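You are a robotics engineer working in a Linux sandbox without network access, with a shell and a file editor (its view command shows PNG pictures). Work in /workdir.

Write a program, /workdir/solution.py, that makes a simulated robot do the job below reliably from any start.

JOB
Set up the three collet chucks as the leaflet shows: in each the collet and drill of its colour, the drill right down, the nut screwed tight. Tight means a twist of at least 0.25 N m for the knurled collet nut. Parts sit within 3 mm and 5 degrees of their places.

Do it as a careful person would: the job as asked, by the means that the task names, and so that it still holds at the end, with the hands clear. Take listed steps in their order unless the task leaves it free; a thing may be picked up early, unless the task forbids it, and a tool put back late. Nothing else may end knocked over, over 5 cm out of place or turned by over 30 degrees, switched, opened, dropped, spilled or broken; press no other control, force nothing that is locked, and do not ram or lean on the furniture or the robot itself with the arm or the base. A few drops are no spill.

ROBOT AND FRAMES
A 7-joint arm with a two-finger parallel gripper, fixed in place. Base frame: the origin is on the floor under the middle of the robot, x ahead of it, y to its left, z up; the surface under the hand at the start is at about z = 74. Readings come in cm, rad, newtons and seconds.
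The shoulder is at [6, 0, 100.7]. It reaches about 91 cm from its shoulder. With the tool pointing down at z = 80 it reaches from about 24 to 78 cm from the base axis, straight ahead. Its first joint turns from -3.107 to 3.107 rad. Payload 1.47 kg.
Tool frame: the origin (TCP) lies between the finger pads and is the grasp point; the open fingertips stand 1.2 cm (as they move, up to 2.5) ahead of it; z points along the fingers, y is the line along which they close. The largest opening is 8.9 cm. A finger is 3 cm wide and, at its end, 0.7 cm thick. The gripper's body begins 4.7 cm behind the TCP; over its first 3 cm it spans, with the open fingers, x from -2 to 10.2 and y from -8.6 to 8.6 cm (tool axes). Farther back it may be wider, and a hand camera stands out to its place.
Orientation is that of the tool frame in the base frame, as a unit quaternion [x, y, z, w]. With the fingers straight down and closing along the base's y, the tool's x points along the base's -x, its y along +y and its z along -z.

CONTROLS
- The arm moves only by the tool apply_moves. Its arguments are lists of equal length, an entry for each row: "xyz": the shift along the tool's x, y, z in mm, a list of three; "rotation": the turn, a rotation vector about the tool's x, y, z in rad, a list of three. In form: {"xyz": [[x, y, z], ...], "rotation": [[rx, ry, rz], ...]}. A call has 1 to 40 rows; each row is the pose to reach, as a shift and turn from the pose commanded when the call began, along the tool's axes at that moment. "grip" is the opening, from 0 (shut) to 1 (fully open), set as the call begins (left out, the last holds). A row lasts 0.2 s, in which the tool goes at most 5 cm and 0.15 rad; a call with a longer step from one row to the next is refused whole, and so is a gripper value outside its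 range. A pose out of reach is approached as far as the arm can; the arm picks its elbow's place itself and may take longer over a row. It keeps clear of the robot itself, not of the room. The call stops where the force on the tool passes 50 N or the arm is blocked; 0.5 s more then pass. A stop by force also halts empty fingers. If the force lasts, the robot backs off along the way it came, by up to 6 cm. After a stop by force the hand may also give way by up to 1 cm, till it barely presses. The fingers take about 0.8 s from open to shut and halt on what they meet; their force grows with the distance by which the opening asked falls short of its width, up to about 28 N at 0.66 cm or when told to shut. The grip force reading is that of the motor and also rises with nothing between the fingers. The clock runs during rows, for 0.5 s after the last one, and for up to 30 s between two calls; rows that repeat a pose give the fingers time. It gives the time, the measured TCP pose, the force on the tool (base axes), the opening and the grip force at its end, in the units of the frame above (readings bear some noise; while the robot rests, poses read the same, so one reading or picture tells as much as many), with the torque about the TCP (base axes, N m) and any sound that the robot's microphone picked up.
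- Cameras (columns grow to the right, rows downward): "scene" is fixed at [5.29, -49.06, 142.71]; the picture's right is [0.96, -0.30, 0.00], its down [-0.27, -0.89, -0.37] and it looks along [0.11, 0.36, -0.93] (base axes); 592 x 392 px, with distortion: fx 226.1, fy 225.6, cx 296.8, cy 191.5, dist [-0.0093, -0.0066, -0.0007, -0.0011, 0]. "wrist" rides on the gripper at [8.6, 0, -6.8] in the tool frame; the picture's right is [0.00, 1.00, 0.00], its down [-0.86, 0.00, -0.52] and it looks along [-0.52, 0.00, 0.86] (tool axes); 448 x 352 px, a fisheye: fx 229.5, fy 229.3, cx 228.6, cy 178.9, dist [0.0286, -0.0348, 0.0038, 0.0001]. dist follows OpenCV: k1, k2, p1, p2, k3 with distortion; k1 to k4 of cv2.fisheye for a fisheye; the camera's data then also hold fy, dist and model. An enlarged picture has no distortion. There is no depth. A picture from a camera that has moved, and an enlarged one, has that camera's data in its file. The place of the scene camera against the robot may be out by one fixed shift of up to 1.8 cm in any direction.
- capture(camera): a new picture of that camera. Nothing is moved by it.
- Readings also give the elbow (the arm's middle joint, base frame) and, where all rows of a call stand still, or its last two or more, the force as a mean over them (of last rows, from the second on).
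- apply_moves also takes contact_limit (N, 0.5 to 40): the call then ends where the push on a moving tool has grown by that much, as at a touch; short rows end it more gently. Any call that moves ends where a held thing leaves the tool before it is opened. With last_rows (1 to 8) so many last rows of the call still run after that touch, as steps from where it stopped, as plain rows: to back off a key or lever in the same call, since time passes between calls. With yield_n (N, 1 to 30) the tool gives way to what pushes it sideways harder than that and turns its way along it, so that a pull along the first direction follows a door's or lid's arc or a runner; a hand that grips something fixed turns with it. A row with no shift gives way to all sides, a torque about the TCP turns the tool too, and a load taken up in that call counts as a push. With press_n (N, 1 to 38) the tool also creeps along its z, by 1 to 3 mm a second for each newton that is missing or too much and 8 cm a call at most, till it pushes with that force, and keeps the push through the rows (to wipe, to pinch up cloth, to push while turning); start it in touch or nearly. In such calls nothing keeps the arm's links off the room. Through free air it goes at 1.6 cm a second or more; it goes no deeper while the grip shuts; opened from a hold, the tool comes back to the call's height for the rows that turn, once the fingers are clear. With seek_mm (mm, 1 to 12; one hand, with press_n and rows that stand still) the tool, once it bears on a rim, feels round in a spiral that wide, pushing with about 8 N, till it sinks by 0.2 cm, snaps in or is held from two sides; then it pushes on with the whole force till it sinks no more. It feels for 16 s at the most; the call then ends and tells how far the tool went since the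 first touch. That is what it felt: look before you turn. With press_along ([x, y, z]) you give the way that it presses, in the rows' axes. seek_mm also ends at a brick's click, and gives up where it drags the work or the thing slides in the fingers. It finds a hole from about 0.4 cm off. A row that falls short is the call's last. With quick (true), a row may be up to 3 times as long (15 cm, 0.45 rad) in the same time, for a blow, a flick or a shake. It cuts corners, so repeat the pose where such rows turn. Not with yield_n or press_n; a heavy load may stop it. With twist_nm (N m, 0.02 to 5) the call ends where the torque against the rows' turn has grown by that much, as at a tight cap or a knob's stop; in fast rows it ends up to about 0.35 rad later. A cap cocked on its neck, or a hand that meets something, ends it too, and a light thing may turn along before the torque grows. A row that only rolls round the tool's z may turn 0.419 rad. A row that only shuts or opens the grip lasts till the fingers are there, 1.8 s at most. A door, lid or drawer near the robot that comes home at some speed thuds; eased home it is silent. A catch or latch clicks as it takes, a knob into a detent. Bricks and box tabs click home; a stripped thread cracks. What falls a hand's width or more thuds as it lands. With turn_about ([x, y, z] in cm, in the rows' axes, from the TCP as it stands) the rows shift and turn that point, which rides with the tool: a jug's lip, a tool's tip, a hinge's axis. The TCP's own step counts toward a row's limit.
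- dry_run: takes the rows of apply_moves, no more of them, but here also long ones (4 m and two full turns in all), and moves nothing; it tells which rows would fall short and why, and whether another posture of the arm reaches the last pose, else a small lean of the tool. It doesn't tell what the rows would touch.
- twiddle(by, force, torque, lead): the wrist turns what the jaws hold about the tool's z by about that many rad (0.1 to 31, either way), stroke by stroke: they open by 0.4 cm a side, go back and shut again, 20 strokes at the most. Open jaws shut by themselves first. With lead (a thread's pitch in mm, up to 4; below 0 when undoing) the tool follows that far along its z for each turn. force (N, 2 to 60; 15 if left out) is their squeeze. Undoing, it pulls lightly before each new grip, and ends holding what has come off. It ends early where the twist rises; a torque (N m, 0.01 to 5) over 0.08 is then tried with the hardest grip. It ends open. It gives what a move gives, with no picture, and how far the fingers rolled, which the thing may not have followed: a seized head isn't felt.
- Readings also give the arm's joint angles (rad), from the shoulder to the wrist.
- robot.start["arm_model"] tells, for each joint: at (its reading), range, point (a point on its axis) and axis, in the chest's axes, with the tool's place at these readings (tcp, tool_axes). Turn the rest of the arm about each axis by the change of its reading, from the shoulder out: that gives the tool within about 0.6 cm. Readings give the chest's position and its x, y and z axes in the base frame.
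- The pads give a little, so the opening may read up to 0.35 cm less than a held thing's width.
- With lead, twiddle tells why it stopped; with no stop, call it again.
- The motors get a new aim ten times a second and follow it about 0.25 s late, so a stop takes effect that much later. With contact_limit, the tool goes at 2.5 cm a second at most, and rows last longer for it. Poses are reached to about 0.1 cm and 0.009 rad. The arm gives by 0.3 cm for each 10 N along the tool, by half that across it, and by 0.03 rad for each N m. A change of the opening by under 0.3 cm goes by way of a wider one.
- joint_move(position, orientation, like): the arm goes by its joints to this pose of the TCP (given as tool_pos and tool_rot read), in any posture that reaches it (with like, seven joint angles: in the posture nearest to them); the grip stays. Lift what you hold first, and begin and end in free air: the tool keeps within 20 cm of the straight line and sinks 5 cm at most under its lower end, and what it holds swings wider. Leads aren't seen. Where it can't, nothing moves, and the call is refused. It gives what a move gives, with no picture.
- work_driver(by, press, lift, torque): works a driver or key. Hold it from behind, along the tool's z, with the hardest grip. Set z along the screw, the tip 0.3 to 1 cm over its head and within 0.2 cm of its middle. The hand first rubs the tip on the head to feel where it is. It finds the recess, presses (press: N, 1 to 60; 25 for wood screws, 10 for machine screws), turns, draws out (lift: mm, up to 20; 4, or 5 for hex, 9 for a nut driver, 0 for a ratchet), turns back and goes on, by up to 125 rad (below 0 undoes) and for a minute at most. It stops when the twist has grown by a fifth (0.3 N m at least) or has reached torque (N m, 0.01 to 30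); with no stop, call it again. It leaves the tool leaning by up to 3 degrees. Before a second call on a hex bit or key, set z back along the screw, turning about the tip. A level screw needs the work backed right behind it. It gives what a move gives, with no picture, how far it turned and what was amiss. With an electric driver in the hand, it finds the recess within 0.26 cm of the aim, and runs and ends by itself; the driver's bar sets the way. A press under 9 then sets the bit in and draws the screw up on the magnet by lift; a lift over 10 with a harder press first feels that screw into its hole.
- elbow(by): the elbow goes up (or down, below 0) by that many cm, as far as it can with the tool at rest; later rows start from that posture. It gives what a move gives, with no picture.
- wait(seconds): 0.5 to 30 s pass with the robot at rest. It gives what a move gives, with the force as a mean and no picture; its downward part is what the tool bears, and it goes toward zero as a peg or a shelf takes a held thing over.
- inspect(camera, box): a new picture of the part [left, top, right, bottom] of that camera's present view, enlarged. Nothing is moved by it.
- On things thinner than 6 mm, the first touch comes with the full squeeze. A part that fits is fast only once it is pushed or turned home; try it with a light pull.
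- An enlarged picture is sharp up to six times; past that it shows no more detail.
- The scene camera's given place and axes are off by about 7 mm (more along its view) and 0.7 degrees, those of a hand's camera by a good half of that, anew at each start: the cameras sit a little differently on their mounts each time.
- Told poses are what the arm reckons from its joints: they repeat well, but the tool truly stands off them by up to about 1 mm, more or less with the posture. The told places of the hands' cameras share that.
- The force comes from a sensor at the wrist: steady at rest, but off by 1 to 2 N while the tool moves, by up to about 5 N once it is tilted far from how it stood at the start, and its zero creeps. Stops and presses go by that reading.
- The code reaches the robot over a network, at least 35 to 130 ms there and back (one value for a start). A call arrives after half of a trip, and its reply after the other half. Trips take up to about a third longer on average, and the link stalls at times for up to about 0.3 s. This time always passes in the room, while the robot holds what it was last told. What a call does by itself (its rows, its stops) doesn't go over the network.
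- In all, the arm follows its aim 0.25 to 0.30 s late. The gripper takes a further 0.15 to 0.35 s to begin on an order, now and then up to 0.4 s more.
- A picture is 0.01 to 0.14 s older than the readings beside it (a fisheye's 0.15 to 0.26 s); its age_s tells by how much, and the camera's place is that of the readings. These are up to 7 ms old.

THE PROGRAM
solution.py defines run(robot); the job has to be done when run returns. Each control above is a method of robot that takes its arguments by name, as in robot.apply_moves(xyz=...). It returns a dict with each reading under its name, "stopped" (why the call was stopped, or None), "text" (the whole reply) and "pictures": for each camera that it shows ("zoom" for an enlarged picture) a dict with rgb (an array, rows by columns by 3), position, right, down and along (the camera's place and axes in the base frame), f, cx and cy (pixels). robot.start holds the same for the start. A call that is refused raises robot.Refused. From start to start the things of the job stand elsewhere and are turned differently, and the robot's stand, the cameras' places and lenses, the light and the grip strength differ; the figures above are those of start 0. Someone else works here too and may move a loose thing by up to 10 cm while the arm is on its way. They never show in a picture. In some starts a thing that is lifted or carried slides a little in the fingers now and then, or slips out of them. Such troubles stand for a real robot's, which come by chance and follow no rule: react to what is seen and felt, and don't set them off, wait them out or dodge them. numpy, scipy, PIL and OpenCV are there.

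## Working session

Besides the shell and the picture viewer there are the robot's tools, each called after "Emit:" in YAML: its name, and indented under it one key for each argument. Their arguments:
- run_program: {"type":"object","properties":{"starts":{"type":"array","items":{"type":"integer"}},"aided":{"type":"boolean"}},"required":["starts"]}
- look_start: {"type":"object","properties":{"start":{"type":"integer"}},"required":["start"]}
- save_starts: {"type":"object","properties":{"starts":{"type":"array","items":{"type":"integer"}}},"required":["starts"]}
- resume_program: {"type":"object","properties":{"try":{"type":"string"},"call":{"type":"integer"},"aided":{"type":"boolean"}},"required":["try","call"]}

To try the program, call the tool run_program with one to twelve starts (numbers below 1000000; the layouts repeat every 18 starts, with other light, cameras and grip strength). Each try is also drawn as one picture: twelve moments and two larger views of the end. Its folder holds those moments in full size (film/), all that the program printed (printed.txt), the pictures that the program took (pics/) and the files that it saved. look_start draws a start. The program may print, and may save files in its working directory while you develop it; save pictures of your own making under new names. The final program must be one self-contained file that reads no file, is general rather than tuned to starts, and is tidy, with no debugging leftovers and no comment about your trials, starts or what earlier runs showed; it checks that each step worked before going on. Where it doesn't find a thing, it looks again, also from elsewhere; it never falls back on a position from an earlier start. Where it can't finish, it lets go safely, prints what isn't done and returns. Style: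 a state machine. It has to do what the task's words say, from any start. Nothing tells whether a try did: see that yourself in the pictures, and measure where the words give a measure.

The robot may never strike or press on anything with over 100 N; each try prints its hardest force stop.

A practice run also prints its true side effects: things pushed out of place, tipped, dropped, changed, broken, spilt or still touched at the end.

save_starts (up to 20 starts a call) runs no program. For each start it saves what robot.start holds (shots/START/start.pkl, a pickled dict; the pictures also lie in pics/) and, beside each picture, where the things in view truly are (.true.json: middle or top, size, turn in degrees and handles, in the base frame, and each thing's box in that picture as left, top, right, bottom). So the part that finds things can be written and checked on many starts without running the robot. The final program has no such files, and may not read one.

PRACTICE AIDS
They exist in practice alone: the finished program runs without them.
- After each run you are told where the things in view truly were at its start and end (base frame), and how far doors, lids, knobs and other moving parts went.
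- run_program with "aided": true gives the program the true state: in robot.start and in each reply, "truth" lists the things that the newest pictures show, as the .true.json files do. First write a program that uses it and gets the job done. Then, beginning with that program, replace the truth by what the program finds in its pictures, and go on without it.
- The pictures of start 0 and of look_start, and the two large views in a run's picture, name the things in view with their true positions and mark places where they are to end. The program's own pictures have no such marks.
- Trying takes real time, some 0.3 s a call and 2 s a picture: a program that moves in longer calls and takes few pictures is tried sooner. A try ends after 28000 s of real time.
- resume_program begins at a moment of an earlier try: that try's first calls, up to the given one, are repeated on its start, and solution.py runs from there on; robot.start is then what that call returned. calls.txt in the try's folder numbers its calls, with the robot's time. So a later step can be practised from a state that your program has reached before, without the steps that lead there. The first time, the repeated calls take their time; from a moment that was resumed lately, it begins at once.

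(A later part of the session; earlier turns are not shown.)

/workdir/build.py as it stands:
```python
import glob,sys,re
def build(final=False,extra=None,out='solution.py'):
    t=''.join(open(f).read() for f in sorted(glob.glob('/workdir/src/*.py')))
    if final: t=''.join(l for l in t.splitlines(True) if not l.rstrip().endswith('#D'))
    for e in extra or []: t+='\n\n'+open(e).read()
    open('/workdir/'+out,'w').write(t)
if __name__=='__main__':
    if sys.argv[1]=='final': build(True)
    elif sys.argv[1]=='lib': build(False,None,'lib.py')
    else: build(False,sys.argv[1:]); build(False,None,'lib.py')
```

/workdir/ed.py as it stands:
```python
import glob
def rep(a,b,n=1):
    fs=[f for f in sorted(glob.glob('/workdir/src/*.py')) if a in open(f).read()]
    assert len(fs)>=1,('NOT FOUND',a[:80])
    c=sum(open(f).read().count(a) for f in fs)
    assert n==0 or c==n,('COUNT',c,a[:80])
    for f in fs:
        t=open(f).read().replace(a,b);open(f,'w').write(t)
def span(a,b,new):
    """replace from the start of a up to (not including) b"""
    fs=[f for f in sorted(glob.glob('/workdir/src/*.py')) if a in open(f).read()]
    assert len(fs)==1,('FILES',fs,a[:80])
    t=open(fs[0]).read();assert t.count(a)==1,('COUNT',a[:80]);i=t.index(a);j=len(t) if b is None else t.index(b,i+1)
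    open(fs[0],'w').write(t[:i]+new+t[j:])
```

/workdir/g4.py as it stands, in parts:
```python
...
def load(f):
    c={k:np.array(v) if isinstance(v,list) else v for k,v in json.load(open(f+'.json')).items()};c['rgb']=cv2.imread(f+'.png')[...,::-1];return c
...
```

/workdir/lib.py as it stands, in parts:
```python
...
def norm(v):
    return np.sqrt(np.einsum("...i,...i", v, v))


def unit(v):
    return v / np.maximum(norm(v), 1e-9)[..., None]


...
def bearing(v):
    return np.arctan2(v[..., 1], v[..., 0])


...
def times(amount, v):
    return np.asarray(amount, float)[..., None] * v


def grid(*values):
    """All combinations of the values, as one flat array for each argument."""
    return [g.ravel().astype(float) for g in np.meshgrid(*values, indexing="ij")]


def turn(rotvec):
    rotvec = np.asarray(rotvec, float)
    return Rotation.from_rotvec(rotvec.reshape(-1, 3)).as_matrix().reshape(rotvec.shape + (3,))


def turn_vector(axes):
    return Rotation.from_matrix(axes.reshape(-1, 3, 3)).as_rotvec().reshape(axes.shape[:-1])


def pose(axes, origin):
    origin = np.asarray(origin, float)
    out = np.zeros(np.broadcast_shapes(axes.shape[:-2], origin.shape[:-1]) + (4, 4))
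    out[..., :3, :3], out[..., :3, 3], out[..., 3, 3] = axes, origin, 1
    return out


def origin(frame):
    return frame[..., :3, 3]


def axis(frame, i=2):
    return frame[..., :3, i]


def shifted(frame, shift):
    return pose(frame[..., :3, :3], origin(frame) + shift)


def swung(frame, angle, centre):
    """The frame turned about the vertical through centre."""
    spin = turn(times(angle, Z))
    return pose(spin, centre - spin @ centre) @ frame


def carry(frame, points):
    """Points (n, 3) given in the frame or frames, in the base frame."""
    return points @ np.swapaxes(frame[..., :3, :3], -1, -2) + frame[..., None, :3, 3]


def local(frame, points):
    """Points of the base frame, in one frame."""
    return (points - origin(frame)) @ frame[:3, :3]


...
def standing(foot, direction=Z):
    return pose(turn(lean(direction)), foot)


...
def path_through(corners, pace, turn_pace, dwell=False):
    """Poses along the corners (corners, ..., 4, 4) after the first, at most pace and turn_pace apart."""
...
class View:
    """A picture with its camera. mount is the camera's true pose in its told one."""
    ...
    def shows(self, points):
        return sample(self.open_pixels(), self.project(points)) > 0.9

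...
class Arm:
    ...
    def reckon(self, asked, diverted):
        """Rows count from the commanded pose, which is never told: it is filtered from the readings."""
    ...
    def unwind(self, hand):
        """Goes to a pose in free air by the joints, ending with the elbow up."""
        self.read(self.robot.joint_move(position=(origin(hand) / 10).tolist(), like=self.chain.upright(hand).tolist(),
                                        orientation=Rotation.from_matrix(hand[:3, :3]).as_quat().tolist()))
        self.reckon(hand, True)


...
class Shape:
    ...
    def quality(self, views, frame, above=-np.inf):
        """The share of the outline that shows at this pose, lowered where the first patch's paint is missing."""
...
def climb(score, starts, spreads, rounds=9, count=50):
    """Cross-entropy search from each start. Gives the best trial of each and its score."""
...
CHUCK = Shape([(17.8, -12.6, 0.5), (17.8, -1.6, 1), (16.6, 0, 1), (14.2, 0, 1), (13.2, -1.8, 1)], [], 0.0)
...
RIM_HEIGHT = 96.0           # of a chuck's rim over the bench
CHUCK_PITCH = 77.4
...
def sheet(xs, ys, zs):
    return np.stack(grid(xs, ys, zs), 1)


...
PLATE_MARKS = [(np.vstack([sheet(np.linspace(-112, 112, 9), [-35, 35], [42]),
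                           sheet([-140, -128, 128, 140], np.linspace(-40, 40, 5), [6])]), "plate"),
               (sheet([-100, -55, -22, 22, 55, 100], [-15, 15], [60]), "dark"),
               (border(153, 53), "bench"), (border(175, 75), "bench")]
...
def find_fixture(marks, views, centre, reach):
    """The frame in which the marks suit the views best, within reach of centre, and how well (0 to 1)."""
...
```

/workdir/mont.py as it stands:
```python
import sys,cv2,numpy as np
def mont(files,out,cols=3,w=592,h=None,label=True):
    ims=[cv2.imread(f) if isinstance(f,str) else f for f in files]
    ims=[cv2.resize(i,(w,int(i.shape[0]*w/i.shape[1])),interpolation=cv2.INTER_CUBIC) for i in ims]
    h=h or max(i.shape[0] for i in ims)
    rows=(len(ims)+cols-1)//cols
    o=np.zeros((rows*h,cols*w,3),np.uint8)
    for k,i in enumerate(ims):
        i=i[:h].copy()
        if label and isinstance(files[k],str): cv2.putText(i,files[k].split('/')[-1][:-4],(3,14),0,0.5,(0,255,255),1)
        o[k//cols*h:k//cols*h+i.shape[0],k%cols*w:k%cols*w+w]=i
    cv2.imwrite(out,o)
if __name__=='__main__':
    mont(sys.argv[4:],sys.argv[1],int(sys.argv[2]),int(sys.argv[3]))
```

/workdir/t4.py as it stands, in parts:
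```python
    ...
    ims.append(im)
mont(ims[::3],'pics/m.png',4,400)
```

Emit:
run_program:
  starts: [0,2,5,7,9,14]
  aided: true

```text
start 0: the program ran to its end; ended at 48 s after 49 calls; force stops 0; side effects: none; picture: runs/014_start0/film.png
truly, at the start (base frame, cm): red-banded collet middle [36.6, -42.4, 76.0], turned 51.0 degrees; red-banded drill middle [7.9, -71.7, 79.3], turned -116.0 degrees; yellow-banded collet middle [50.7, -38.7, 76.0], turned 19.0 degrees; yellow-banded drill middle [12.8, -61.9, 79.9], turned -116.0 degrees; blue-banded collet middle [34.4, -47.5, 76.0], turned -54.0 degrees; blue-banded drill middle [10.3, -66.8, 80.4], turned -116.0 degrees; knurled collet nut middle [46.9, -61.2, 75.4], turned 89.0 degrees; knurled collet nut middle [51.3, -48.7, 75.4], turned 22.0 degrees; knurled collet nut middle [64.5, -35.3, 75.4], turned -102.0 degrees
truly, at the end (base frame, cm): red-banded collet middle [36.6, -42.4, 76.0], turned 51.0 degrees; red-banded drill middle [7.9, -71.7, 79.3], turned -116.0 degrees; yellow-banded collet middle [50.7, -38.7, 76.0], turned 19.0 degrees; yellow-banded drill middle [12.8, -61.9, 79.9], turned -116.0 degrees; blue-banded collet middle [34.4, -47.5, 76.0], turned -54.0 degrees; blue-banded drill middle [10.3, -66.8, 80.4], turned -116.0 degrees; knurled collet nut middle [46.9, -61.2, 75.4], turned 89.0 degrees; knurled collet nut middle [51.3, -48.7, 75.4], turned 22.0 degrees; knurled collet nut middle [64.5, -35.3, 75.4], turned -102.0 degrees; drill stand middle [10.3, -66.8, 75.6], turned -116.0 degrees; leaflet middle [56.4, -81.2, 87.3], turned -147.0 degrees
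[0.008 0.704 0.5  ] [ 0.001 -0.002  0.001] [-1.229  0.227 -0.005  1.375  0.003  1.538  2.498] [-1.232  0.233  0.     1.37  -0.     1.539  2.499]
[-0.192 -0.896  0.   ] [-0.175 -0.722  0.   ] [-0.001  0.004 -0.001] [-1.22   0.22  -0.012  1.473 -0.002  1.45   2.499] None
[0.783 0.837 0.1  ] [0.326 0.402 0.085] [-0.002 -0.002 -0.   ] [-0.894  0.183  0.182  1.525 -0.033  1.435  2.555] None
[-0.331 -0.573 -0.3  ] [-0.1   -0.188 -0.113] [ 0.005 -0.003  0.002] [-1.105  0.129  0.059  1.59  -0.003  1.424  1.475] None
[52.462 52.005 -0.6  ] [52.462 52.005 -0.6  ] [-0.004 -0.003  0.298] [-1.464  0.902 -0.124  0.393  0.103  1.847  2.274] None
[ 0.098 -0.085  0.6  ] [ 0.117 -0.108  0.438] [ 0.001  0.006 -0.004] [-1.742  0.511  0.571  1.124 -0.272  1.578 -1.52 ] None
[-0.251  1.084  0.44 ] [-0.113  0.705  0.186] [0.001 0.001 0.001] [-1.525  0.838  0.752  0.974 -0.534  1.501 -2.555] None
[15.244 10.21   6.714] [15.244 10.21   6.714] [-0.115  0.029  0.162] [-1.567  1.162  0.62   0.45  -0.159  1.705 -1.988] None
[0.681 0.878 0.885] [0.511 0.75  0.7  ] [-0.004 -0.001  0.005] [-1.401  0.752  0.405  1.157 -0.286  1.281 -1.522] None
[  2.186   0.235 -17.598] [  2.186   0.235 -17.598] [ 0.044 -0.106  0.143] [-1.093  1.101  0.188  0.351 -0.422  1.859 -1.162] None
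[-0.743 -0.28   0.179] [-0.588 -0.184  0.141] [-0.004  0.    -0.009] [-1.194  0.771  0.105  0.733 -0.075  1.635 -0.047] None
[-0.092 -0.012  0.577] [-0.068  0.071  0.312] [ 0.003 -0.002  0.003] [-1.304  0.208  0.145  2.197  0.091  0.244 -0.185] None
[-4.634  7.33  -9.098] [-4.634  7.33  -9.098] [-0.097 -0.038  0.081] [-1.276  1.059  0.126  0.407  0.18   1.861  0.803] None
[0.505 0.451 0.285] [0.42  0.328 0.236] [-0.004 -0.001  0.003] [-1.026  0.726 -0.183  1.159  0.126  1.264  1.433] None
[-0.969 -1.35  -0.186] [-0.478 -0.549 -0.229] [-0.004  0.004  0.005] [-0.644  0.915 -0.354  0.911 -0.216  1.461  1.82 ] None
[-1.646  1.139 -0.627] [-0.791  0.586 -0.262] [-0.006 -0.004  0.004] [-1.325  1.005  0.963  0.375 -0.822  1.89   2.766] None

start 2: the program ran to its end; ended at 49 s after 49 calls; force stops 0; side effects: none; picture: runs/014_start2/film.png
truly, at the start (base frame, cm): red-banded collet middle [39.3, -18.7, 76.0], turned -141.0 degrees; red-banded drill middle [14.8, -81.6, 79.3], turned -106.0 degrees; yellow-banded collet middle [56.2, -23.2, 76.0], turned 65.0 degrees; yellow-banded drill middle [17.8, -71.0, 79.9], turned -106.0 degrees; blue-banded collet middle [25.1, -28.9, 76.0], turned -133.0 degrees; blue-banded drill middle [16.3, -76.3, 80.4], turned -106.0 degrees; knurled collet nut middle [47.9, -37.7, 75.4], turned -165.0 degrees; knurled collet nut middle [54.6, -30.9, 75.4], turned 103.0 degrees; knurled collet nut middle [70.0, -24.8, 75.4], turned 77.0 degrees
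truly, at the end (base frame, cm): red-banded collet middle [39.3, -18.7, 76.0], turned -141.0 degrees; red-banded drill middle [14.8, -81.6, 79.3], turned -106.0 degrees; yellow-banded collet middle [56.2, -23.2, 76.0], turned 65.0 degrees; yellow-banded drill middle [17.8, -71.0, 79.9], turned -106.0 degrees; blue-banded collet middle [25.1, -28.9, 76.0], turned -133.0 degrees; blue-banded drill middle [16.3, -76.3, 80.4], turned -106.0 degrees; knurled collet nut middle [47.9, -37.7, 75.4], turned -165.0 degrees; knurled collet nut middle [54.6, -30.9, 75.4], turned 103.0 degrees; knurled collet nut middle [70.0, -24.8, 75.4], turned 77.0 degrees; leaflet middle [45.9, -73.8, 87.3], turned -136.0 degrees; drill stand middle [16.3, -76.3, 75.6], turned -106.0 degrees
[-0.059 -0.153  0.5  ] [ 0.     0.    -0.001] [-1.302 -0.01   0.115  1.669  0.002  1.482  2.489] [-1.187 -0.01   0.     1.671 -0.     1.481  2.488]
[-0.159  0.647 -0.4  ] [-0.128  0.518 -0.32 ] [0.    0.    0.001] [-1.295 -0.021  0.108  1.77   0.003  1.393  2.485] None
[ 0.183 -0.434 -0.5  ] [ 0.157 -0.309 -0.543] [-0.004  0.004 -0.001] [-0.977  0.014  0.354  1.73  -0.01   1.4    2.543] None
[0.285 0.021 0.   ] [ 0.101 -0.01  -0.014] [ 0.003 -0.003  0.005] [-1.107 -0.086  0.124  1.84   0.016  1.388  1.452] None
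[-0.659 -0.42  -1.1  ] [-0.151 -0.123 -0.764] [ 0.004 -0.002  0.003] [-1.494  0.667 -0.162  0.812  0.101  1.674  2.461] None
[0.194 0.253 0.2  ] [0.046 0.049 0.071] [-0.001  0.004  0.002] [-1.728  0.19   0.428  1.531 -0.082  1.438 -1.621] None
[ 0.527 -0.764  0.441] [ 0.139 -0.238  0.161] [-0.001  0.001 -0.   ] [-1.587  0.517  0.653  1.442 -0.321  1.29  -2.595] None
[0.026 0.291 0.048] [-0.046  0.075 -0.009] [ 0.001  0.004 -0.001] [-1.751  0.812  0.524  1.127  0.094  1.461 -1.941] None
[-0.203  0.405 -0.215] [-0.028  0.121 -0.035] [ 0.003 -0.003  0.001] [-1.449  0.503  0.424  1.559 -0.216  1.129 -1.532] None
[0.15  0.146 0.548] [0.023 0.02  0.091] [-0.001 -0.001 -0.   ] [-1.117  0.639  0.222  1.119 -0.445  1.649 -0.883] None
[ 0.101  0.155 -0.12 ] [ 0.018  0.021 -0.022] [ 0.     0.    -0.002] [-1.241  0.415  0.187  1.307 -0.077  1.424 -0.04 ] None
[ 0.56  -0.427  0.311] [ 0.078 -0.076  0.022] [-0.002 -0.     0.002] [-1.288  0.024  0.183  2.435  0.211  0.187 -0.29 ] None
[-0.056 -0.329  1.048] [-0.013 -0.061  0.179] [-0.    -0.002 -0.002] [-1.271  0.693  0.106  1.014  0.229  1.705  0.838] None
[0.248 0.332 0.885] [0.062 0.046 0.146] [ 0.001 -0.004 -0.005] [-1.031  0.459 -0.075  1.573  0.042  1.108  1.471] None
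[-1.358 -1.014  0.148] [-0.198 -0.164 -0.022] [0.    0.003 0.   ] [-0.616  0.597 -0.173  1.398 -0.394  1.321  1.979] None
[ 0.366 -0.202 -0.127] [ 0.072 -0.043 -0.018] [0.    0.    0.002] [-0.902  0.443 -0.284  1.22   0.12   1.492  2.545] None

start 5: the program ran to its end; ended at 47 s after 49 calls; force stops 0; side effects: none; picture: runs/014_start5/film.png
truly, at the start (base frame, cm): red-banded collet middle [42.4, -39.0, 76.0], turned 139.0 degrees; red-banded drill middle [1.8, -73.1, 79.3], turned -109.0 degrees; yellow-banded collet middle [67.3, -27.1, 76.0], turned -105.0 degrees; yellow-banded drill middle [5.3, -62.7, 79.9], turned -109.0 degrees; blue-banded collet middle [43.7, -30.6, 76.0], turned 52.0 degrees; blue-banded drill middle [3.6, -67.9, 80.4], turned -109.0 degrees; knurled collet nut middle [45.8, -45.1, 75.4], turned -54.0 degrees; knurled collet nut middle [55.0, -37.1, 75.4], turned -121.0 degrees; knurled collet nut middle [70.9, -40.9, 75.4], turned -79.0 degrees
truly, at the end (base frame, cm): red-banded collet middle [42.4, -39.0, 76.0], turned 139.0 degrees; red-banded drill middle [1.8, -73.1, 79.3], turned -109.0 degrees; yellow-banded collet middle [67.3, -27.1, 76.0], turned -105.0 degrees; yellow-banded drill middle [5.3, -62.7, 79.9], turned -109.0 degrees; blue-banded collet middle [43.7, -30.6, 76.0], turned 52.0 degrees; blue-banded drill middle [3.6, -67.9, 80.4], turned -109.0 degrees; knurled collet nut middle [45.8, -45.1, 75.4], turned -54.0 degrees; knurled collet nut middle [55.0, -37.1, 75.4], turned -121.0 degrees; knurled collet nut middle [70.9, -40.9, 75.4], turned -79.0 degrees; leaflet middle [58.3, -68.2, 87.3], turned -154.0 degrees; drill stand middle [3.6, -67.9, 75.6], turned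 -109.0 degrees
[ 0.169  0.194 -0.4  ] [-0.001 -0.002  0.   ] [-1.168  0.024 -0.103  1.634  0.003  1.484  2.484] [-1.269  0.026  0.     1.629  0.     1.486  2.486]
[ 0.269 -0.306  1.   ] [ 0.225 -0.248  0.8  ] [-0.001 -0.002  0.   ] [-1.162  0.017 -0.106  1.723  0.002  1.4    2.484] None
[-0.568 -0.199 -0.8  ] [-0.278 -0.073 -0.779] [ 0.     0.008 -0.   ] [-0.857 -0.005  0.143  1.752 -0.003  1.401  2.527] None
[-0.213 -0.138  0.1  ] [-0.071 -0.033  0.012] [ 0.008 -0.004 -0.002] [-0.988 -0.068 -0.075  1.82   0.002  1.393  1.463] None
[-0.734  2.034 -0.8  ] [-0.686  1.063 -0.46 ] [-0.004 -0.003 -0.002] [-1.559  0.92  -0.354  0.377  0.295  1.861  2.447] None
[ 0.375 -0.376 -0.6  ] [ 0.113 -0.117 -0.147] [0.001 0.004 0.004] [-1.737  0.253  0.374  1.449 -0.096  1.463 -1.618] None
[ 0.071 -0.55  -0.233] [-0.033 -0.068 -0.138] [0.003 0.006 0.005] [-1.6    0.538  0.59   1.391 -0.304  1.307 -2.615] None
[ 0.303 -0.65   0.877] [ 0.09  -0.177  0.209] [0.002 0.001 0.002] [-1.758  0.838  0.438  1.049  0.143  1.496 -1.963] None
[-0.639 -0.985 -0.689] [-0.13  -0.25  -0.132] [-0.004 -0.001 -0.002] [-1.442  0.515  0.33   1.52  -0.178  1.131 -1.559] None
[-0.282  0.502  0.42 ] [-0.048  0.078  0.089] [-0.006 -0.003 -0.003] [-1.131  0.663  0.129  1.073 -0.398  1.648 -0.913] None
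[0.027 0.601 0.106] [-0.01   0.134  0.027] [-0.004 -0.002  0.002] [-1.237  0.442  0.089  1.264 -0.038  1.436 -0.07 ] None
[ 0.143 -0.127  0.741] [ 0.014 -0.016  0.118] [-0.001  0.003 -0.001] [-1.269  0.044  0.091  2.407  0.19   0.199 -0.271] None
[0.114 0.495 0.72 ] [0.018 0.085 0.116] [-0.005  0.001 -0.   ] [-1.297  0.735  0.03   0.942  0.271  1.737  0.822] None
[0.391 0.55  0.211] [0.068 0.096 0.032] [0.    0.    0.003] [-1.037  0.492 -0.162  1.527  0.086  1.127  1.438] None
[-0.018 -0.005  0.377] [-0.012  0.047  0.069] [0.003 0.001 0.004] [-0.653  0.628 -0.232  1.356 -0.356  1.325  1.946] None
[ 1.148  0.242 -0.301] [ 0.238  0.028 -0.031] [ 0.001  0.004 -0.001] [-0.923  0.494 -0.375  1.157  0.173  1.522  2.522] None

start 7: the program ran to its end; ended at 46 s after 49 calls; force stops 0; side effects: none; picture: runs/014_start7/film.png
truly, at the start (base frame, cm): red-banded collet middle [51.8, 24.6, 76.0], turned 120.0 degrees; red-banded drill middle [56.7, -31.5, 79.3], turned -94.0 degrees; yellow-banded collet middle [47.5, 29.9, 76.0], turned -47.0 degrees; yellow-banded drill middle [57.5, -20.6, 79.9], turned -94.0 degrees; blue-banded collet middle [53.2, 18.4, 76.0], turned -56.0 degrees; blue-banded drill middle [57.1, -26.1, 80.4], turned -94.0 degrees; knurled collet nut middle [71.3, 3.7, 75.4], turned -45.0 degrees; knurled collet nut middle [69.7, 26.9, 75.4], turned 89.0 degrees; knurled collet nut middle [79.9, 34.4, 75.4], turned -79.0 degrees; drill stand middle [57.1, -26.1, 75.6], turned -94.0 degrees
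truly, at the end (base frame, cm): red-banded collet middle [51.8, 24.6, 76.0], turned 120.0 degrees; red-banded drill middle [56.7, -31.5, 79.3], turned -94.0 degrees; yellow-banded collet middle [47.5, 29.9, 76.0], turned -47.0 degrees; yellow-banded drill middle [57.5, -20.6, 79.9], turned -94.0 degrees; blue-banded collet middle [53.2, 18.4, 76.0], turned -56.0 degrees; blue-banded drill middle [57.1, -26.1, 80.4], turned -94.0 degrees; knurled collet nut middle [71.3, 3.7, 75.4], turned -45.0 degrees; knurled collet nut middle [69.7, 26.9, 75.4], turned 89.0 degrees; knurled collet nut middle [79.9, 34.4, 75.4], turned -79.0 degrees; leaflet middle [91.1, 6.8, 87.3], turned -91.0 degrees; drill stand middle [57.1, -26.1, 75.6], turned -94.0 degrees
[ 0.18   0.029 -0.4  ] [ 0.001  0.002 -0.001] [ 0.005 -0.182 -0.002  1.855  0.     1.47  -2.599] [ 0.002 -0.184  0.     1.857 -0.     1.468 -2.6  ]
[-0.22  -0.271  0.3  ] [-0.194 -0.211  0.239] [0.001 0.004 0.001] [ 0.009 -0.19  -0.005  1.948 -0.002  1.388 -2.599] None
[0.493 0.512 0.3  ] [0.239 0.23  0.163] [-0.002 -0.006  0.002] [ 0.284  0.19   0.264  1.518 -0.054  1.436 -2.515] None
[ 0.123  0.025 -0.2  ] [ 0.036  0.01  -0.073] [ 0.002 -0.001 -0.001] [ 0.12  -0.122  0.101  1.881  0.014  1.381 -1.552] None
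[-0.334 -0.075  0.9  ] [-0.146 -0.02   0.611] [-0.003 -0.001  0.002] [-0.209  0.089 -0.351  1.642  0.031  1.412 -2.681] None
[-0.264 -0.275 -0.2  ] [-0.081 -0.059 -0.045] [-0.002 -0.001 -0.002] [-0.11  -0.124 -0.108  1.881 -0.014  1.381  1.557] None
[ 1.058 -0.34   0.667] [ 0.348 -0.166  0.236] [ 0.     0.    -0.008] [ 0.024  0.283 -0.028  1.672  0.007  1.189  2.7  ] None
[-0.139 -0.263  1.046] [-0.058 -0.013  0.215] [-0.003  0.003  0.004] [ 0.309  0.517  0.094  1.497 -0.511  1.381  2.152] None
[ 0.065  0.873 -0.289] [ 0.06   0.176 -0.017] [-0.003 -0.006  0.005] [-0.091  0.318  0.119  1.785 -0.047  1.035  1.609] None
[-0.542  0.736 -0.656] [-0.101  0.127 -0.113] [-0.001 -0.001  0.001] [-0.284  0.473  0.229  1.381  0.215  1.545  0.897] None
[-0.164 -0.248 -0.794] [-0.018 -0.04  -0.136] [-0.002  0.002 -0.002] [-0.269  0.257  0.318  1.539 -0.082  1.361  0.056] None
[ 0.165  0.062 -0.09 ] [ 0.042  0.005 -0.022] [-0.    -0.001  0.   ] [-0.274 -0.115  0.297  2.592  0.133  0.162 -0.098] None
[-0.15  -0.135 -0.356] [-0.018 -0.015 -0.058] [0.001 0.    0.003] [-0.195  0.501  0.436  1.361 -0.482  1.621 -0.731] None
[-0.097  0.471  0.411] [0.017 0.048 0.078] [-0.006 -0.006  0.001] [-0.513  0.367  0.581  1.782 -0.232  1.058 -1.421] None
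[ 0.176  1.723 -0.154] [ 0.032  0.259 -0.054] [ 0.     0.001 -0.001] [-0.843  0.585  0.621  1.531  0.154  1.283 -1.936] None
[-0.179 -0.017 -0.101] [-0.001 -0.012 -0.015] [ 0.     0.002 -0.006] [-0.674  0.349  0.843  1.466 -0.258  1.443 -2.524] None

start 9: the program ran to its end; ended at 48 s after 49 calls; force stops 0; side effects: none; picture: runs/014_start9/film.png
truly, at the start (base frame, cm): red-banded collet middle [48.1, 13.9, 76.0], turned -173.0 degrees; red-banded drill middle [53.1, -56.5, 79.3], turned -79.0 degrees; yellow-banded collet middle [60.7, 25.4, 76.0], turned -79.0 degrees; yellow-banded drill middle [51.0, -45.6, 79.9], turned -79.0 degrees; blue-banded collet middle [52.7, 1.4, 76.0], turned 18.0 degrees; blue-banded drill middle [52.0, -51.1, 80.4], turned -79.0 degrees; knurled collet nut middle [66.8, 3.2, 75.4], turned 34.0 degrees; knurled collet nut middle [77.8, 10.1, 75.4], turned 143.0 degrees; knurled collet nut middle [83.4, 20.0, 75.4], turned 174.0 degrees; leaflet middle [79.1, -28.2, 87.3], turned -102.0 degrees
truly, at the end (base frame, cm): red-banded collet middle [48.1, 13.9, 76.0], turned -173.0 degrees; red-banded drill middle [53.1, -56.5, 79.3], turned -79.0 degrees; yellow-banded collet middle [60.7, 25.4, 76.0], turned -79.0 degrees; yellow-banded drill middle [51.0, -45.6, 79.9], turned -79.0 degrees; blue-banded collet middle [52.7, 1.4, 76.0], turned 18.0 degrees; blue-banded drill middle [52.0, -51.1, 80.4], turned -79.0 degrees; knurled collet nut middle [66.8, 3.2, 75.4], turned 34.0 degrees; knurled collet nut middle [77.8, 10.1, 75.4], turned 143.0 degrees; knurled collet nut middle [83.4, 20.0, 75.4], turned 174.0 degrees; leaflet middle [79.1, -28.2, 87.3], turned -102.0 degrees; drill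 stand middle [52.0, -51.0, 75.6], turned -79.0 degrees
[ 0.033 -0.216 -0.5  ] [0.006 0.003 0.003] [-0.415 -0.035 -0.003  1.698  0.003  1.48   2.548] [-0.416 -0.038  0.     1.703  0.     1.477  2.554]
[-0.367  0.284  0.7  ] [-0.283  0.21   0.56 ] [-0.004 -0.002  0.003] [-0.414 -0.052 -0.002  1.803 -0.003  1.388  2.553] None
[ 1.727 -0.361 -0.2  ] [ 1.504 -0.283 -0.46 ] [-0.009  0.001 -0.009] [-0.131 -0.021  0.283  1.77  -0.002  1.396  2.625] None
[ 0.146 -0.127 -0.3  ] [ 0.041 -0.035 -0.124] [ 0.005 -0.003 -0.003] [-0.262 -0.12   0.054  1.878  0.012  1.382  1.539] None
[ 0.44  -0.327  0.6  ] [ 0.296 -0.087  0.418] [-0.002 -0.002  0.001] [-0.651  0.637 -0.291  0.867  0.173  1.653  2.461] None
[ 0.32  -0.127 -0.5  ] [ 0.109 -0.03  -0.102] [-0.005  0.001  0.004] [-0.82   0.157  0.265  1.562 -0.047  1.426 -1.599] None
[-0.03   0.145 -0.235] [-0.028  0.033 -0.073] [ 0.003  0.001 -0.002] [-0.73   0.447  0.513  1.499 -0.223  1.255 -2.59 ] None
[-0.159  0.725  0.492] [0.009 0.15  0.083] [ 0.001 -0.002  0.001] [-0.934  0.686  0.374  1.288  0.241  1.386 -1.988] None
[-0.138  0.002  0.21 ] [ 0.035 -0.038  0.059] [-0.004 -0.005 -0.003] [-0.569  0.445  0.284  1.614 -0.138  1.096 -1.517] None
[-0.447 -0.534  0.434] [-0.069 -0.087  0.066] [-0.002  0.    -0.001] [-0.281  0.609  0.113  1.155 -0.372  1.641 -0.859] None
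[ 0.01  -0.323 -1.296] [ 0.035 -0.069 -0.224] [ 0.     0.002 -0.006] [-0.349  0.375  0.026  1.361 -0.01   1.407 -0.019] None
[-0.161 -0.023 -0.045] [-0.063 -0.011  0.008] [0.002 0.001 0.005] [-0.351 -0.005  0.024  2.473  0.096  0.176 -0.122] None
[0.119 0.004 0.534] [0.014 0.011 0.075] [-0.006 -0.002  0.001] [-0.405  0.623 -0.054  1.127  0.325  1.658  0.829] None
[ 0.013 -0.43   0.31 ] [ 0.008 -0.039  0.053] [ 0.006 -0.001  0.001] [-0.14   0.443 -0.22   1.611  0.112  1.101  1.475] None
[ 0.484 -1.462 -0.108] [ 0.137 -0.234 -0.013] [ 0.001 -0.002 -0.002] [ 0.216  0.62  -0.26   1.372 -0.332  1.344  1.995] None
[-0.181  0.968 -1.002] [-0.071  0.165 -0.138] [ 0.    -0.004  0.001] [-0.031  0.41  -0.405  1.288  0.161  1.471  2.574] None

start 14: the program ran to its end; ended at 48 s after 49 calls; force stops 0; side effects: none; picture: runs/014_start14/film.png
truly, at the start (base frame, cm): red-banded collet middle [56.7, 22.4, 76.0], turned -123.0 degrees; red-banded drill middle [47.0, -35.8, 79.3], turned -129.0 degrees; yellow-banded collet middle [50.4, 19.5, 76.0], turned 119.0 degrees; yellow-banded drill middle [54.0, -27.3, 79.9], turned -129.0 degrees; blue-banded collet middle [47.9, 6.5, 76.0], turned 33.0 degrees; blue-banded drill middle [50.5, -31.5, 80.4], turned -129.0 degrees; knurled collet nut middle [76.1, -2.3, 75.4], turned 20.0 degrees; knurled collet nut middle [67.4, 10.2, 75.4], turned -148.0 degrees; knurled collet nut middle [75.4, 18.1, 75.4], turned 105.0 degrees
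truly, at the end (base frame, cm): red-banded collet middle [56.7, 22.4, 76.0], turned -123.0 degrees; red-banded drill middle [47.0, -35.8, 79.3], turned -129.0 degrees; yellow-banded collet middle [50.4, 19.5, 76.0], turned 119.0 degrees; yellow-banded drill middle [54.0, -27.3, 79.9], turned -129.0 degrees; blue-banded collet middle [47.9, 6.5, 76.0], turned 33.0 degrees; blue-banded drill middle [50.5, -31.5, 80.4], turned -129.0 degrees; knurled collet nut middle [76.1, -2.3, 75.4], turned 20.0 degrees; knurled collet nut middle [67.4, 10.2, 75.4], turned -148.0 degrees; knurled collet nut middle [75.4, 18.1, 75.4], turned 105.0 degrees; drill stand middle [50.5, -31.5, 75.6], turned -129.0 degrees; leaflet middle [93.2, -2.8, 87.3], turned -87.0 degrees
[-0.333 -0.6    0.6  ] [-0.001 -0.002 -0.002] [-0.176 -0.173 -0.037  1.845 -0.007  1.468 -2.62 ] [-0.218 -0.171  0.     1.844 -0.     1.468 -2.627]
[ 0.567  0.9   -0.5  ] [ 0.458  0.706 -0.399] [-0.003 -0.001  0.   ] [-0.171 -0.178 -0.038  1.939 -0.01   1.381 -2.615] None
[-0.594  0.764  0.3  ] [-0.538  0.394  0.269] [0.003 0.006 0.003] [ 0.115  0.044  0.239  1.695 -0.007  1.408 -2.557] None
[-0.358 -0.176 -0.2  ] [-0.122 -0.054 -0.074] [ 0.001 -0.001 -0.001] [-0.077 -0.175  0.086  1.934  0.017  1.381 -1.583] None
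[ 0.538 -0.65  -0.4  ] [ 0.286 -0.17  -0.421] [ 0.007  0.003 -0.002] [-0.44   0.272 -0.316  1.415  0.087  1.473 -2.719] None
[0.095 0.182 0.2  ] [0.023 0.039 0.058] [-0.001  0.004 -0.   ] [-0.11  -0.045 -0.305  1.792 -0.016  1.395  1.536] None
[0.04  0.556 0.393] [0.043 0.149 0.147] [ 0.    -0.002 -0.   ] [ 0.033  0.293 -0.234  1.67   0.073  1.187  2.635] None
[-0.071  0.667  0.042] [-0.042  0.183  0.067] [ 0.002 -0.001  0.001] [ 0.246  0.504 -0.051  1.522 -0.447  1.339  2.108] None
[ 0.043  0.534 -0.063] [0.032 0.096 0.008] [-0.003 -0.003  0.002] [-0.134  0.321 -0.03   1.778  0.009  1.038  1.557] None
[-0.027 -0.058  0.774] [-0.    -0.003  0.142] [ 0.002 -0.003  0.002] [-0.349  0.476  0.08   1.356  0.271  1.569  0.845] None
[-0.135 -0.729 -0.768] [-0.021 -0.112 -0.128] [-0.004  0.    -0.002] [-0.312  0.253  0.166  1.536 -0.045  1.358  0.014] None
[-0.384 -0.945  0.105] [-0.075 -0.139  0.024] [0.004 0.001 0.001] [-0.3   -0.106  0.138  2.585  0.127  0.166 -0.124] None
[ 0.124 -0.61   0.274] [ 0.025 -0.076  0.035] [-0.001  0.002  0.004] [-0.262  0.485  0.288  1.361 -0.426  1.595 -0.787] None
[-0.447 -0.365 -0.163] [-0.064 -0.075 -0.02 ] [-0.004 -0.001  0.003] [-0.546  0.349  0.415  1.772 -0.166  1.052 -1.487] None
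[ 0.598  1.198 -0.058] [ 0.104  0.177 -0.019] [-0.    -0.004 -0.003] [-0.881  0.567  0.449  1.496  0.243  1.309 -2.005] None
[-0.08  -0.639  0.425] [ 0.008 -0.153  0.076] [ 0.002  0.001 -0.005] [-0.672  0.311  0.616  1.456 -0.178  1.433 -2.595] None
```

```bash
cd /workdir && python3 - <<'EOF'
from ed import *
rep("        self.reckon(hand, True)\n","""        self.doubt = 0.1 * self.SCATTER
        self.reckon(hand, bool(self.stopped))
""")
import pickle,cv2
from mont import mont
L=pickle.load(open('runs/014_start5/log.pkl','rb'))['log']
mont([l['pic']['rgb'][...,::-1].copy() for l in L if l['tag'] in('wide','tile','cal')][:24],'pics/m.png',6,300)
EOF
```

```text
(no output)
```

View /workdir/pics/m.png

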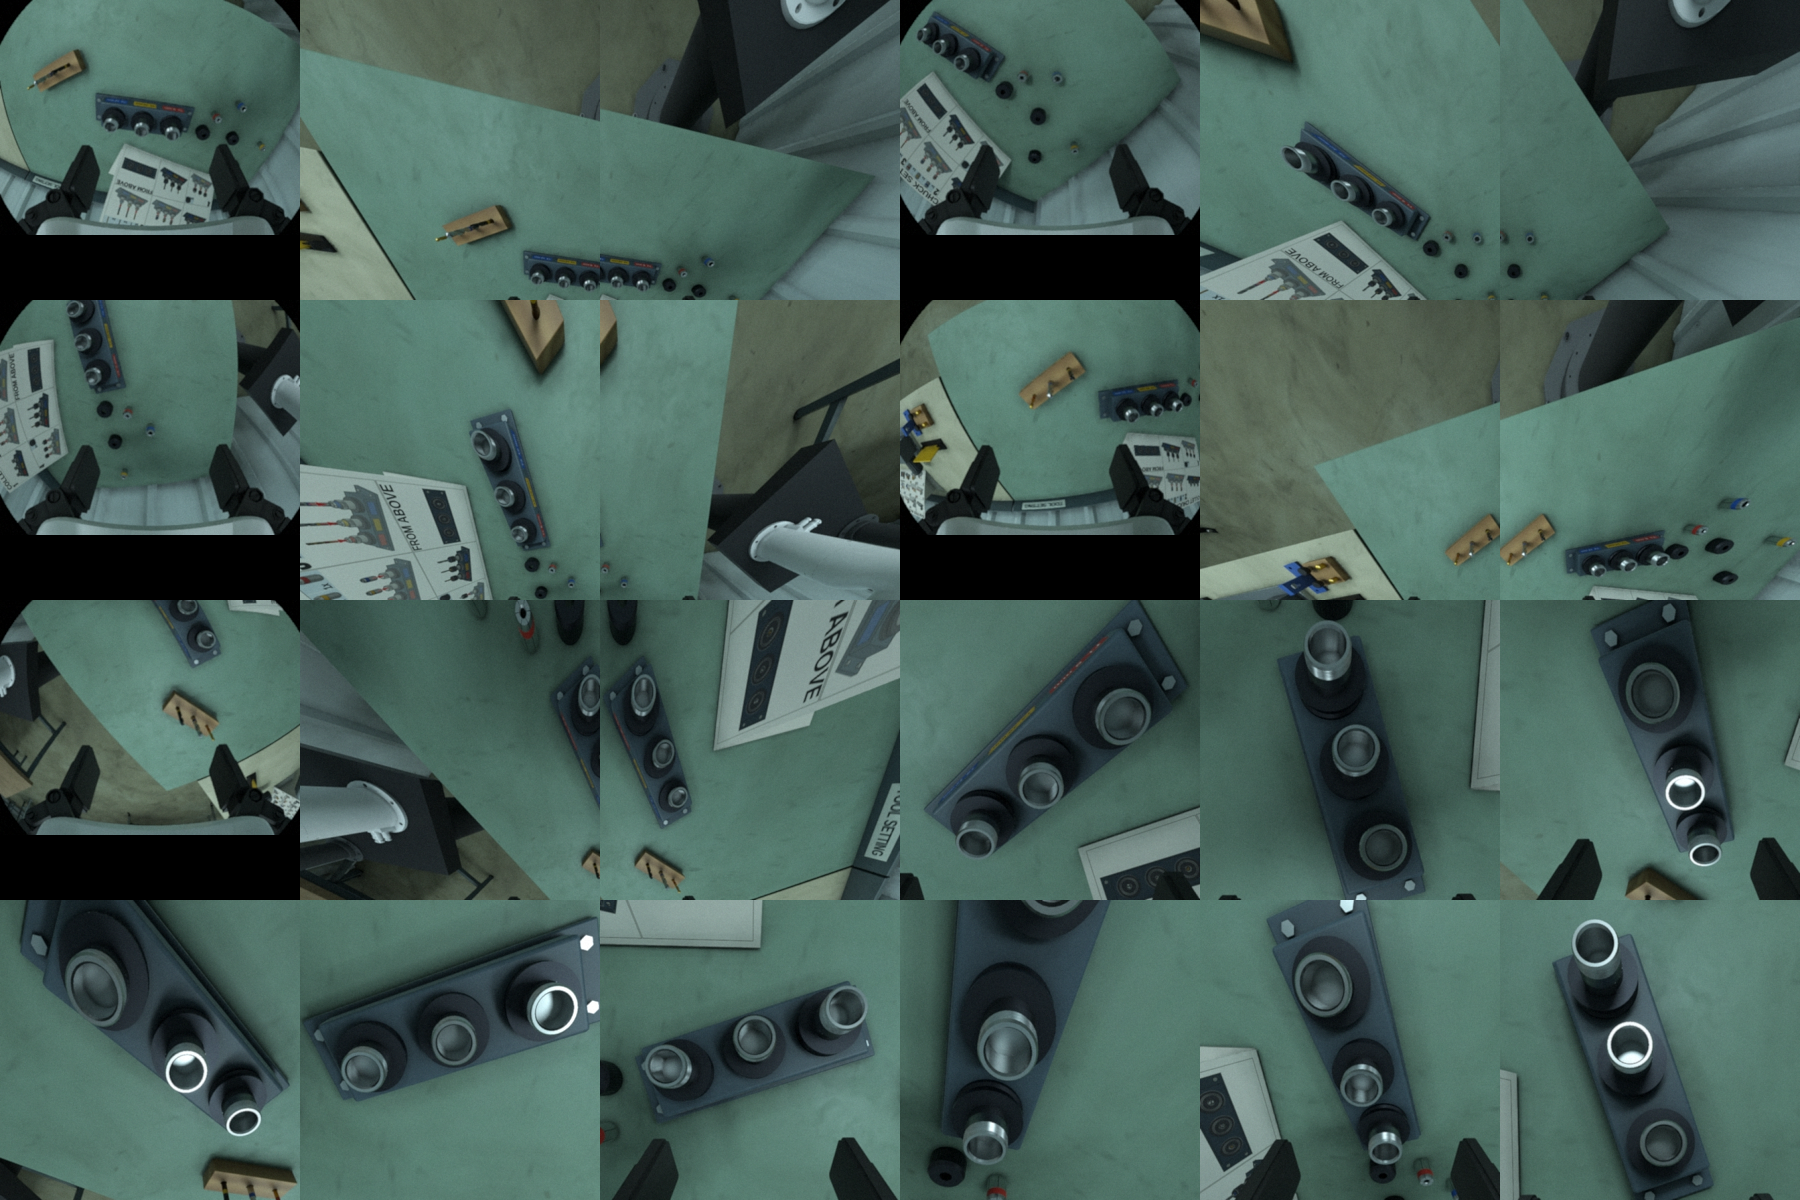

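```bash
cd /workdir && cat > src/45_find.py <<'EOF'
def rims_of(plate):
    return carry(plate, sheet([-CHUCK_PITCH, 0, CHUCK_PITCH], [0], [RIM_HEIGHT]))


def upright(points):
    return np.concatenate([points, np.broadcast_to(Z, points.shape)], -1)


def sight_rims(view, plate, reach):
    """The chucks whose rims the view shows plainly, as pairs of the chuck's number and the rim's place."""
    def rims(shifts):
        return rims_of(shifted(swung(plate, shifts[..., 3], origin(plate)), shifts[..., :3]))

    def score(shifts, progress):
        found = CHUCK.score([view], upright(rims(shifts)).reshape(-1, 6), 2.0 * 0.25 ** progress)
        return found.reshape(shifts.shape[:-1] + (3,)).sum(-1)

    steps = np.arange(-reach, reach + 1, 3)
    shifts = np.stack(grid(steps, steps, [0], np.linspace(-1, 1, 5) * reach / 250), 1)
    best, scores = climb(score, shifts[np.argsort(-score(shifts, 0))[:4]], [2, 2, 4, 0.02], 11)
    sights = []
    for number, rim in enumerate(rims(best[scores.argmax()])):
        frame = CHUCK.fit([view], upright(rim), [0.5, 0.5, 0.5, 0, 0, 0], pull=0.5, rounds=6)[0][0]
        if view.shows(rim) and CHUCK.quality([view], frame) > 0.45:
            sights.append((number, origin(frame)))
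    return sights


def calibrate(sightings, plate):
    """The hand camera's mount and the plate's frame that best explain (view, chuck's number, place) sightings.

    Also gives the typical miss in mm."""
    told = np.array([view.told for view, _, _ in sightings])
    seen = np.array([local(view.pose, place) for view, _, place in sightings])
    numbers = [number for _, number, _ in sightings]

    def unpack(x):
        return pose(turn(x[3:6] / 500), x[:3]), shifted(swung(plate, x[9] / 100, origin(plate)), x[6:9])

    def misses(x):
        mount, frame = unpack(x)
        cameras = told @ mount
        expected = np.einsum("nij,ni->nj", cameras[:, :3, :3], rims_of(frame)[numbers] - origin(cameras))
        return times(norm(seen), unit(expected) - unit(seen))

    fit = least_squares(lambda x: np.r_[misses(x).ravel(), x[:6] / 15, x[6:] / 100], np.zeros(10),
                        loss="soft_l1", f_scale=0.5)
    return *unpack(fit.x), np.median(norm(misses(fit.x)))


EOF
python3 build.py lib; cat > t5.py <<'EOF'
from lib import *
import pickle,time,sys
np.set_printoptions(suppress=True,precision=2,linewidth=200)
for n in (0,2,5,7,9,14):
    D=pickle.load(open(f'runs/014_start{n}/log.pkl','rb'));t=time.time()
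    mk=lambda l,m=np.eye(4),tone=None:View(l['pic'],m,l['hand'],l['w'],tone)
    W=[mk(l) for l in D['log'] if l['tag']=='wide']
    T,sc=find_fixture(PLATE_MARKS,W[:1],origin(D['T']),100)
    if axis(T,1)@origin(T)<0:T=swung(T,np.pi,origin(T))
    C=[mk(l,tone=W[0].tone) for l in D['log'] if l['tag']=='cal']
    S=[(v,*s) for v in C for s in sight_rims(v,T,18)]
    M,P,e=calibrate(S,T)
    print(n,'%.2f'%sc,len(S),'miss %.2f'%e,origin(M),turn_vector(M[:3,:3])*1000,origin(P),origin(P)-origin(T),'%.3f'%bearing(axis(P,0)),'q %.2f'%np.mean([CHUCK.quality([v],standing(p)) for v,_,p in S]),'%.1f'%(time.time()-t),[w.tone for w in W[:3]])
    for k in (0,1):
        M2,P2,e=calibrate([s for s in S if C.index(s[0])%2==k],T);print('    half',origin(M2)-origin(M),origin(P2)-origin(P),'at tcp',(carry(M2,np.array([[0,30,115.]]))-carry(M,np.array([[0,30,115.]])))[0])
    # per chuck triangulation
    for k in range(3):
        A=np.zeros((3,3));b=np.zeros(3)
        for v,j,p in S:
            if j==k:
                c=v.told@M;d=c[:3,:3]@unit(local(v.pose,p));Q=np.eye(3)-np.outer(d,d);A+=Q;b+=Q@origin(c)
        print('   ',local(P,np.linalg.solve(A,b)),end='')
    print()
    D['M'],D['P']=M,P;pickle.dump(D,open(f'runs/014_start{n}/log.pkl','wb'))
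EOF
python3 t5.py
```

```text
0 0.75 30 miss 0.78 [-1.18 -5.7   2.22] [ -6.31   9.55 -14.04] [ 332.62 -600.76  739.85] [-1.46  2.98 -0.15] -2.347 q 0.76 2.3 [array([ 4.61,  0.2 , -0.08], dtype=float32), array([ 4.45,  0.2 , -0.08], dtype=float32), array([ 4.47,  0.2 , -0.08], dtype=float32)]
    half [1.15 5.5  0.16] [ 1.65 -0.26  1.63] at tcp [2.67 3.04 0.76]
    half [ 1.1  -1.15  1.  ] [-0.4  -0.61 -0.37] at tcp [-0.17 -0.84  0.93]
    [-78.17   0.17  95.03]    [-0.07  0.1  94.92]    [77.74  0.04 95.87]
2 0.74 30 miss 0.52 [ 0.88  0.74 -3.52] [-0.03 -1.91  8.8 ] [ 332.9  -531.14  739.83] [ 3.   -2.4  -0.17] -2.365 q 0.81 2.2 [array([ 4.58,  0.23, -0.18], dtype=float32), array([ 4.51,  0.23, -0.18], dtype=float32), array([ 4.49,  0.23, -0.18], dtype=float32)]
    half [1.27 4.74 0.05] [1.27 0.28 1.72] at tcp [1.58 2.89 0.51]
    half [ 1.06 -1.39  0.78] [-0.27 -0.7  -0.39] at tcp [-0.06 -0.97  0.66]
    [-78.13   0.05  95.51]    [-0.22  0.05 95.13]    [77.82  0.02 95.08]
5 0.74 29 miss 0.77 [-0.35  2.59  3.16] [ 2.25 -2.72  4.05] [ 296.2  -565.61  740.26] [ 2.24 -5.21  0.26] -2.353 q 0.77 2.5 [array([ 4.72,  0.22, -0.23], dtype=float32), array([ 4.54,  0.22, -0.24], dtype=float32), array([ 4.63,  0.22, -0.23], dtype=float32)]
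    half [-0.16 -1.75 -0.21] [0.65 0.28 0.02] at tcp [ 0.31 -1.   -0.41]
    half [2.   0.22 0.14] [-0.66 -0.71  0.52] at tcp [0.2  0.22 0.11]
    [-77.67   0.1   96.01]    [-0.12 -0.04 95.91]    [77.79  0.03 95.83]
7 0.75 30 miss 0.83 [-1.05 -5.19  2.65] [-7.86 10.37  4.74] [609.98   8.85 742.34] [0.01 4.38 2.34] -1.575 q 0.77 2.1 [array([ 4.66,  0.2 , -0.22], dtype=float32), array([ 4.47,  0.2 , -0.22], dtype=float32), array([ 4.67,  0.19, -0.22], dtype=float32)]
    half [1.6  1.61 0.59] [ 0.87 -0.17  0.09] at tcp [-0.26  0.62  0.85]
    half [-1.14  1.75  0.2 ] [-0.7   0.56  0.35] at tcp [-1.86  1.    0.41]
    [-77.59   0.07  96.09]    [-0.21 -0.01 95.54]    [77.47  0.02 96.16]
9 0.73 30 miss 0.66 [-1.46 -3.22 -3.86] [ 4.73 11.88 -5.34] [ 610.29 -191.    738.53] [-1.18  1.11 -1.47] -1.560 q 0.79 2.0 [array([ 4.73,  0.2 , -0.19], dtype=float32), array([ 4.69,  0.2 , -0.19], dtype=float32), array([ 4.68,  0.2 , -0.19], dtype=float32)]
    half [ 0.72 -0.44  0.84] [ 0.4   0.17 -0.58] at tcp [ 0.85 -0.41  0.83]
    half [-0.13  0.63 -0.09] [-0.12 -0.04  0.53] at tcp [ 0.2   0.36 -0.03]
    [-77.89   0.08  95.53]    [-0.14  0.03 95.73]    [77.58  0.   96.17]
14 0.73 30 miss 0.59 [-0.19  1.28  2.81] [ 2.95  0.96 -3.18] [609.15 -88.79 739.8 ] [ 2.78  2.53 -0.2 ] -1.572 q 0.81 3.0 [array([ 4.46,  0.21, -0.1 ], dtype=float32), array([ 4.42,  0.21, -0.1 ], dtype=float32), array([ 4.44,  0.21, -0.1 ], dtype=float32)]
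    half [1.62 0.02 0.02] [-0.18  0.06  0.28] at tcp [ 0.98  0.14 -0.01]
    half [-1.56 -0.29  0.43] [ 0.04  0.3  -0.26] at tcp [-0.66 -0.31  0.43]
    [-77.85   0.07  95.75]    [-0.02 -0.   95.65]    [77.7  -0.02 95.68]
```

```bash
cd /workdir && cat > t6.py <<'EOF'
from lib import *
import pickle,time,sys
np.set_printoptions(suppress=True,precision=2,linewidth=200)
for n in (7,9):
    D=pickle.load(open(f'runs/014_start{n}/log.pkl','rb'));L=D['log'];P=D['P']
    for a,l in zip(L,L[1:]):
        if l['tag']!='cal':continue
        v=View(l['pic'],D['M'],l['hand'],l['w'],np.zeros(3));S=sight_rims(v,P,6);r=rims_of(P)
        res=[ (unit(local(v.pose,p))-unit(local(v.pose,r[k])))*norm(p-origin(v.pose)) for k,p in S]
        rows=path_through([a['hand'],l['hand']],45,.14);oh=np.linalg.inv(l['hand'])@v.told
        mv=(unit(local(rows[-2]@oh,r[1]))-unit(local(rows[-1]@oh,r[1])))*norm(r[1]-origin(v.pose))
        print(n,l['pic']['age_s'],origin(oh),'res',*[x[:2] for x in res],'prev',mv[:2],'dz',np.array([p[2] for k,p in S])-836)
EOF
python3 t6.py
```

```text
7 0.246 [ 86.35   0.26 -68.2 ] res [-0.32  1.94] [-0.36  1.04] [-0.11  0.24] prev [ 1.38 14.44] dz [4.27 4.05 3.61]
7 0.253 [ 86.17  -0.16 -68.44] res [-0.14  0.13] [-0.18 -0.38] [-0.16 -0.86] prev [-5.07  6.59] dz [5.22 4.37 4.18]
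7 0.248 [ 86.1   -0.18 -68.56] res [0.33 0.18] [ 0.12 -0.41] [ 0.01 -0.44] prev [  0.43 -16.22] dz [2.89 3.16 2.21]
7 0.246 [ 86.2   -0.28 -68.36] res [0.93 1.1 ] [0.24 0.67] [-0.4   0.47] prev [-4.1  16.29] dz [2.38 2.66 2.46]
7 0.229 [ 86.86  -0.16 -68.37] res [ 1.01 -0.15] [1.01 0.07] [1.25 0.32] prev [ 8.21 -3.07] dz [3.19 3.27 3.45]
7 0.238 [ 86.83  -0.17 -68.17] res [0.07 0.52] [-0.79  0.68] [-1.39  0.29] prev [0.78 9.38] dz [0.69 1.33 1.17]
7 0.225 [ 86.86  -0.22 -68.76] res [-0.27 -0.35] [-0.49 -0.78] [-0.03  0.19] prev [-5.3   8.63] dz [1.9  2.9  3.22]
7 0.223 [ 86.41   0.31 -68.59] res [ 0.56 -1.93] [ 0.65 -1.53] [ 0.89 -0.06] prev [  2.77 -10.82] dz [3.13 4.08 4.19]
7 0.241 [ 86.93  -0.14 -68.5 ] res [0.66 0.48] [0.65 0.07] [ 0.33 -0.23] prev [-0.69 10.39] dz [1.36 2.01 2.18]
7 0.248 [ 86.81   0.67 -68.83] res [-0.67 -0.42] [-0.8  -0.52] [-0.82 -0.57] prev [0.63 2.35] dz [3.   3.33 3.13]
9 0.169 [ 86.57  -0.75 -68.58] res [0.22 0.15] [0.07 0.31] [0.06 0.63] prev [15.22 -2.84] dz [-0.21 -0.04 -0.46]
9 0.185 [ 86.06  -0.18 -68.89] res [-0.31  0.2 ] [-0.67  0.09] [-0.89  0.25] prev [5.5  6.38] dz [-1.37 -1.31 -1.02]
9 0.187 [ 86.19   0.21 -68.47] res [ 0.02 -0.98] [ 0.01 -0.94] [ 0.1  -0.47] prev [ -0.4  -16.46] dz [-0.87 -0.97 -1.32]
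9 0.173 [ 86.42  -0.1  -68.95] res [-0.34  0.13] [0.03 0.25] [0.53 0.68] prev [ 4.74 16.55] dz [ 0.08  0.01 -0.14]
9 0.183 [ 86.11   0.06 -70.07] res [ 0.43 -0.57] [ 0.65 -0.38] [ 1.02 -0.2 ] prev [-8.85 -3.8 ] dz [-0.64 -0.35 -0.29]
9 0.192 [ 86.98   0.35 -68.92] res [-1.68 -0.32] [-1.59 -0.31] [-0.9  -0.76] prev [-0.66  9.29] dz [-0.2   0.6   0.68]
9 0.188 [ 86.69   0.5  -67.74] res [ 0.31 -0.4 ] [ 0.32 -0.06] [0.37 0.29] prev [5.33 9.25] dz [-2.3  -1.79 -1.83]
9 0.177 [ 86.58   0.04 -68.49] res [ 0.46 -0.09] [0.34 0.15] [0.26 0.08] prev [ -3.39 -11.59] dz [-1.32 -0.75 -0.57]
9 0.193 [ 85.96   1.62 -69.48] res [0.41 1.26] [0.4  0.79] [ 0.17 -0.02] prev [ 0.51 10.93] dz [0.68 0.46 0.7 ]
9 0.176 [ 86.73  -0.55 -69.45] res [-0.42  0.17] [-0.9   0.05] [-1.38  0.02] prev [-0.17  2.92] dz [0.94 1.34 1.4 ]
```

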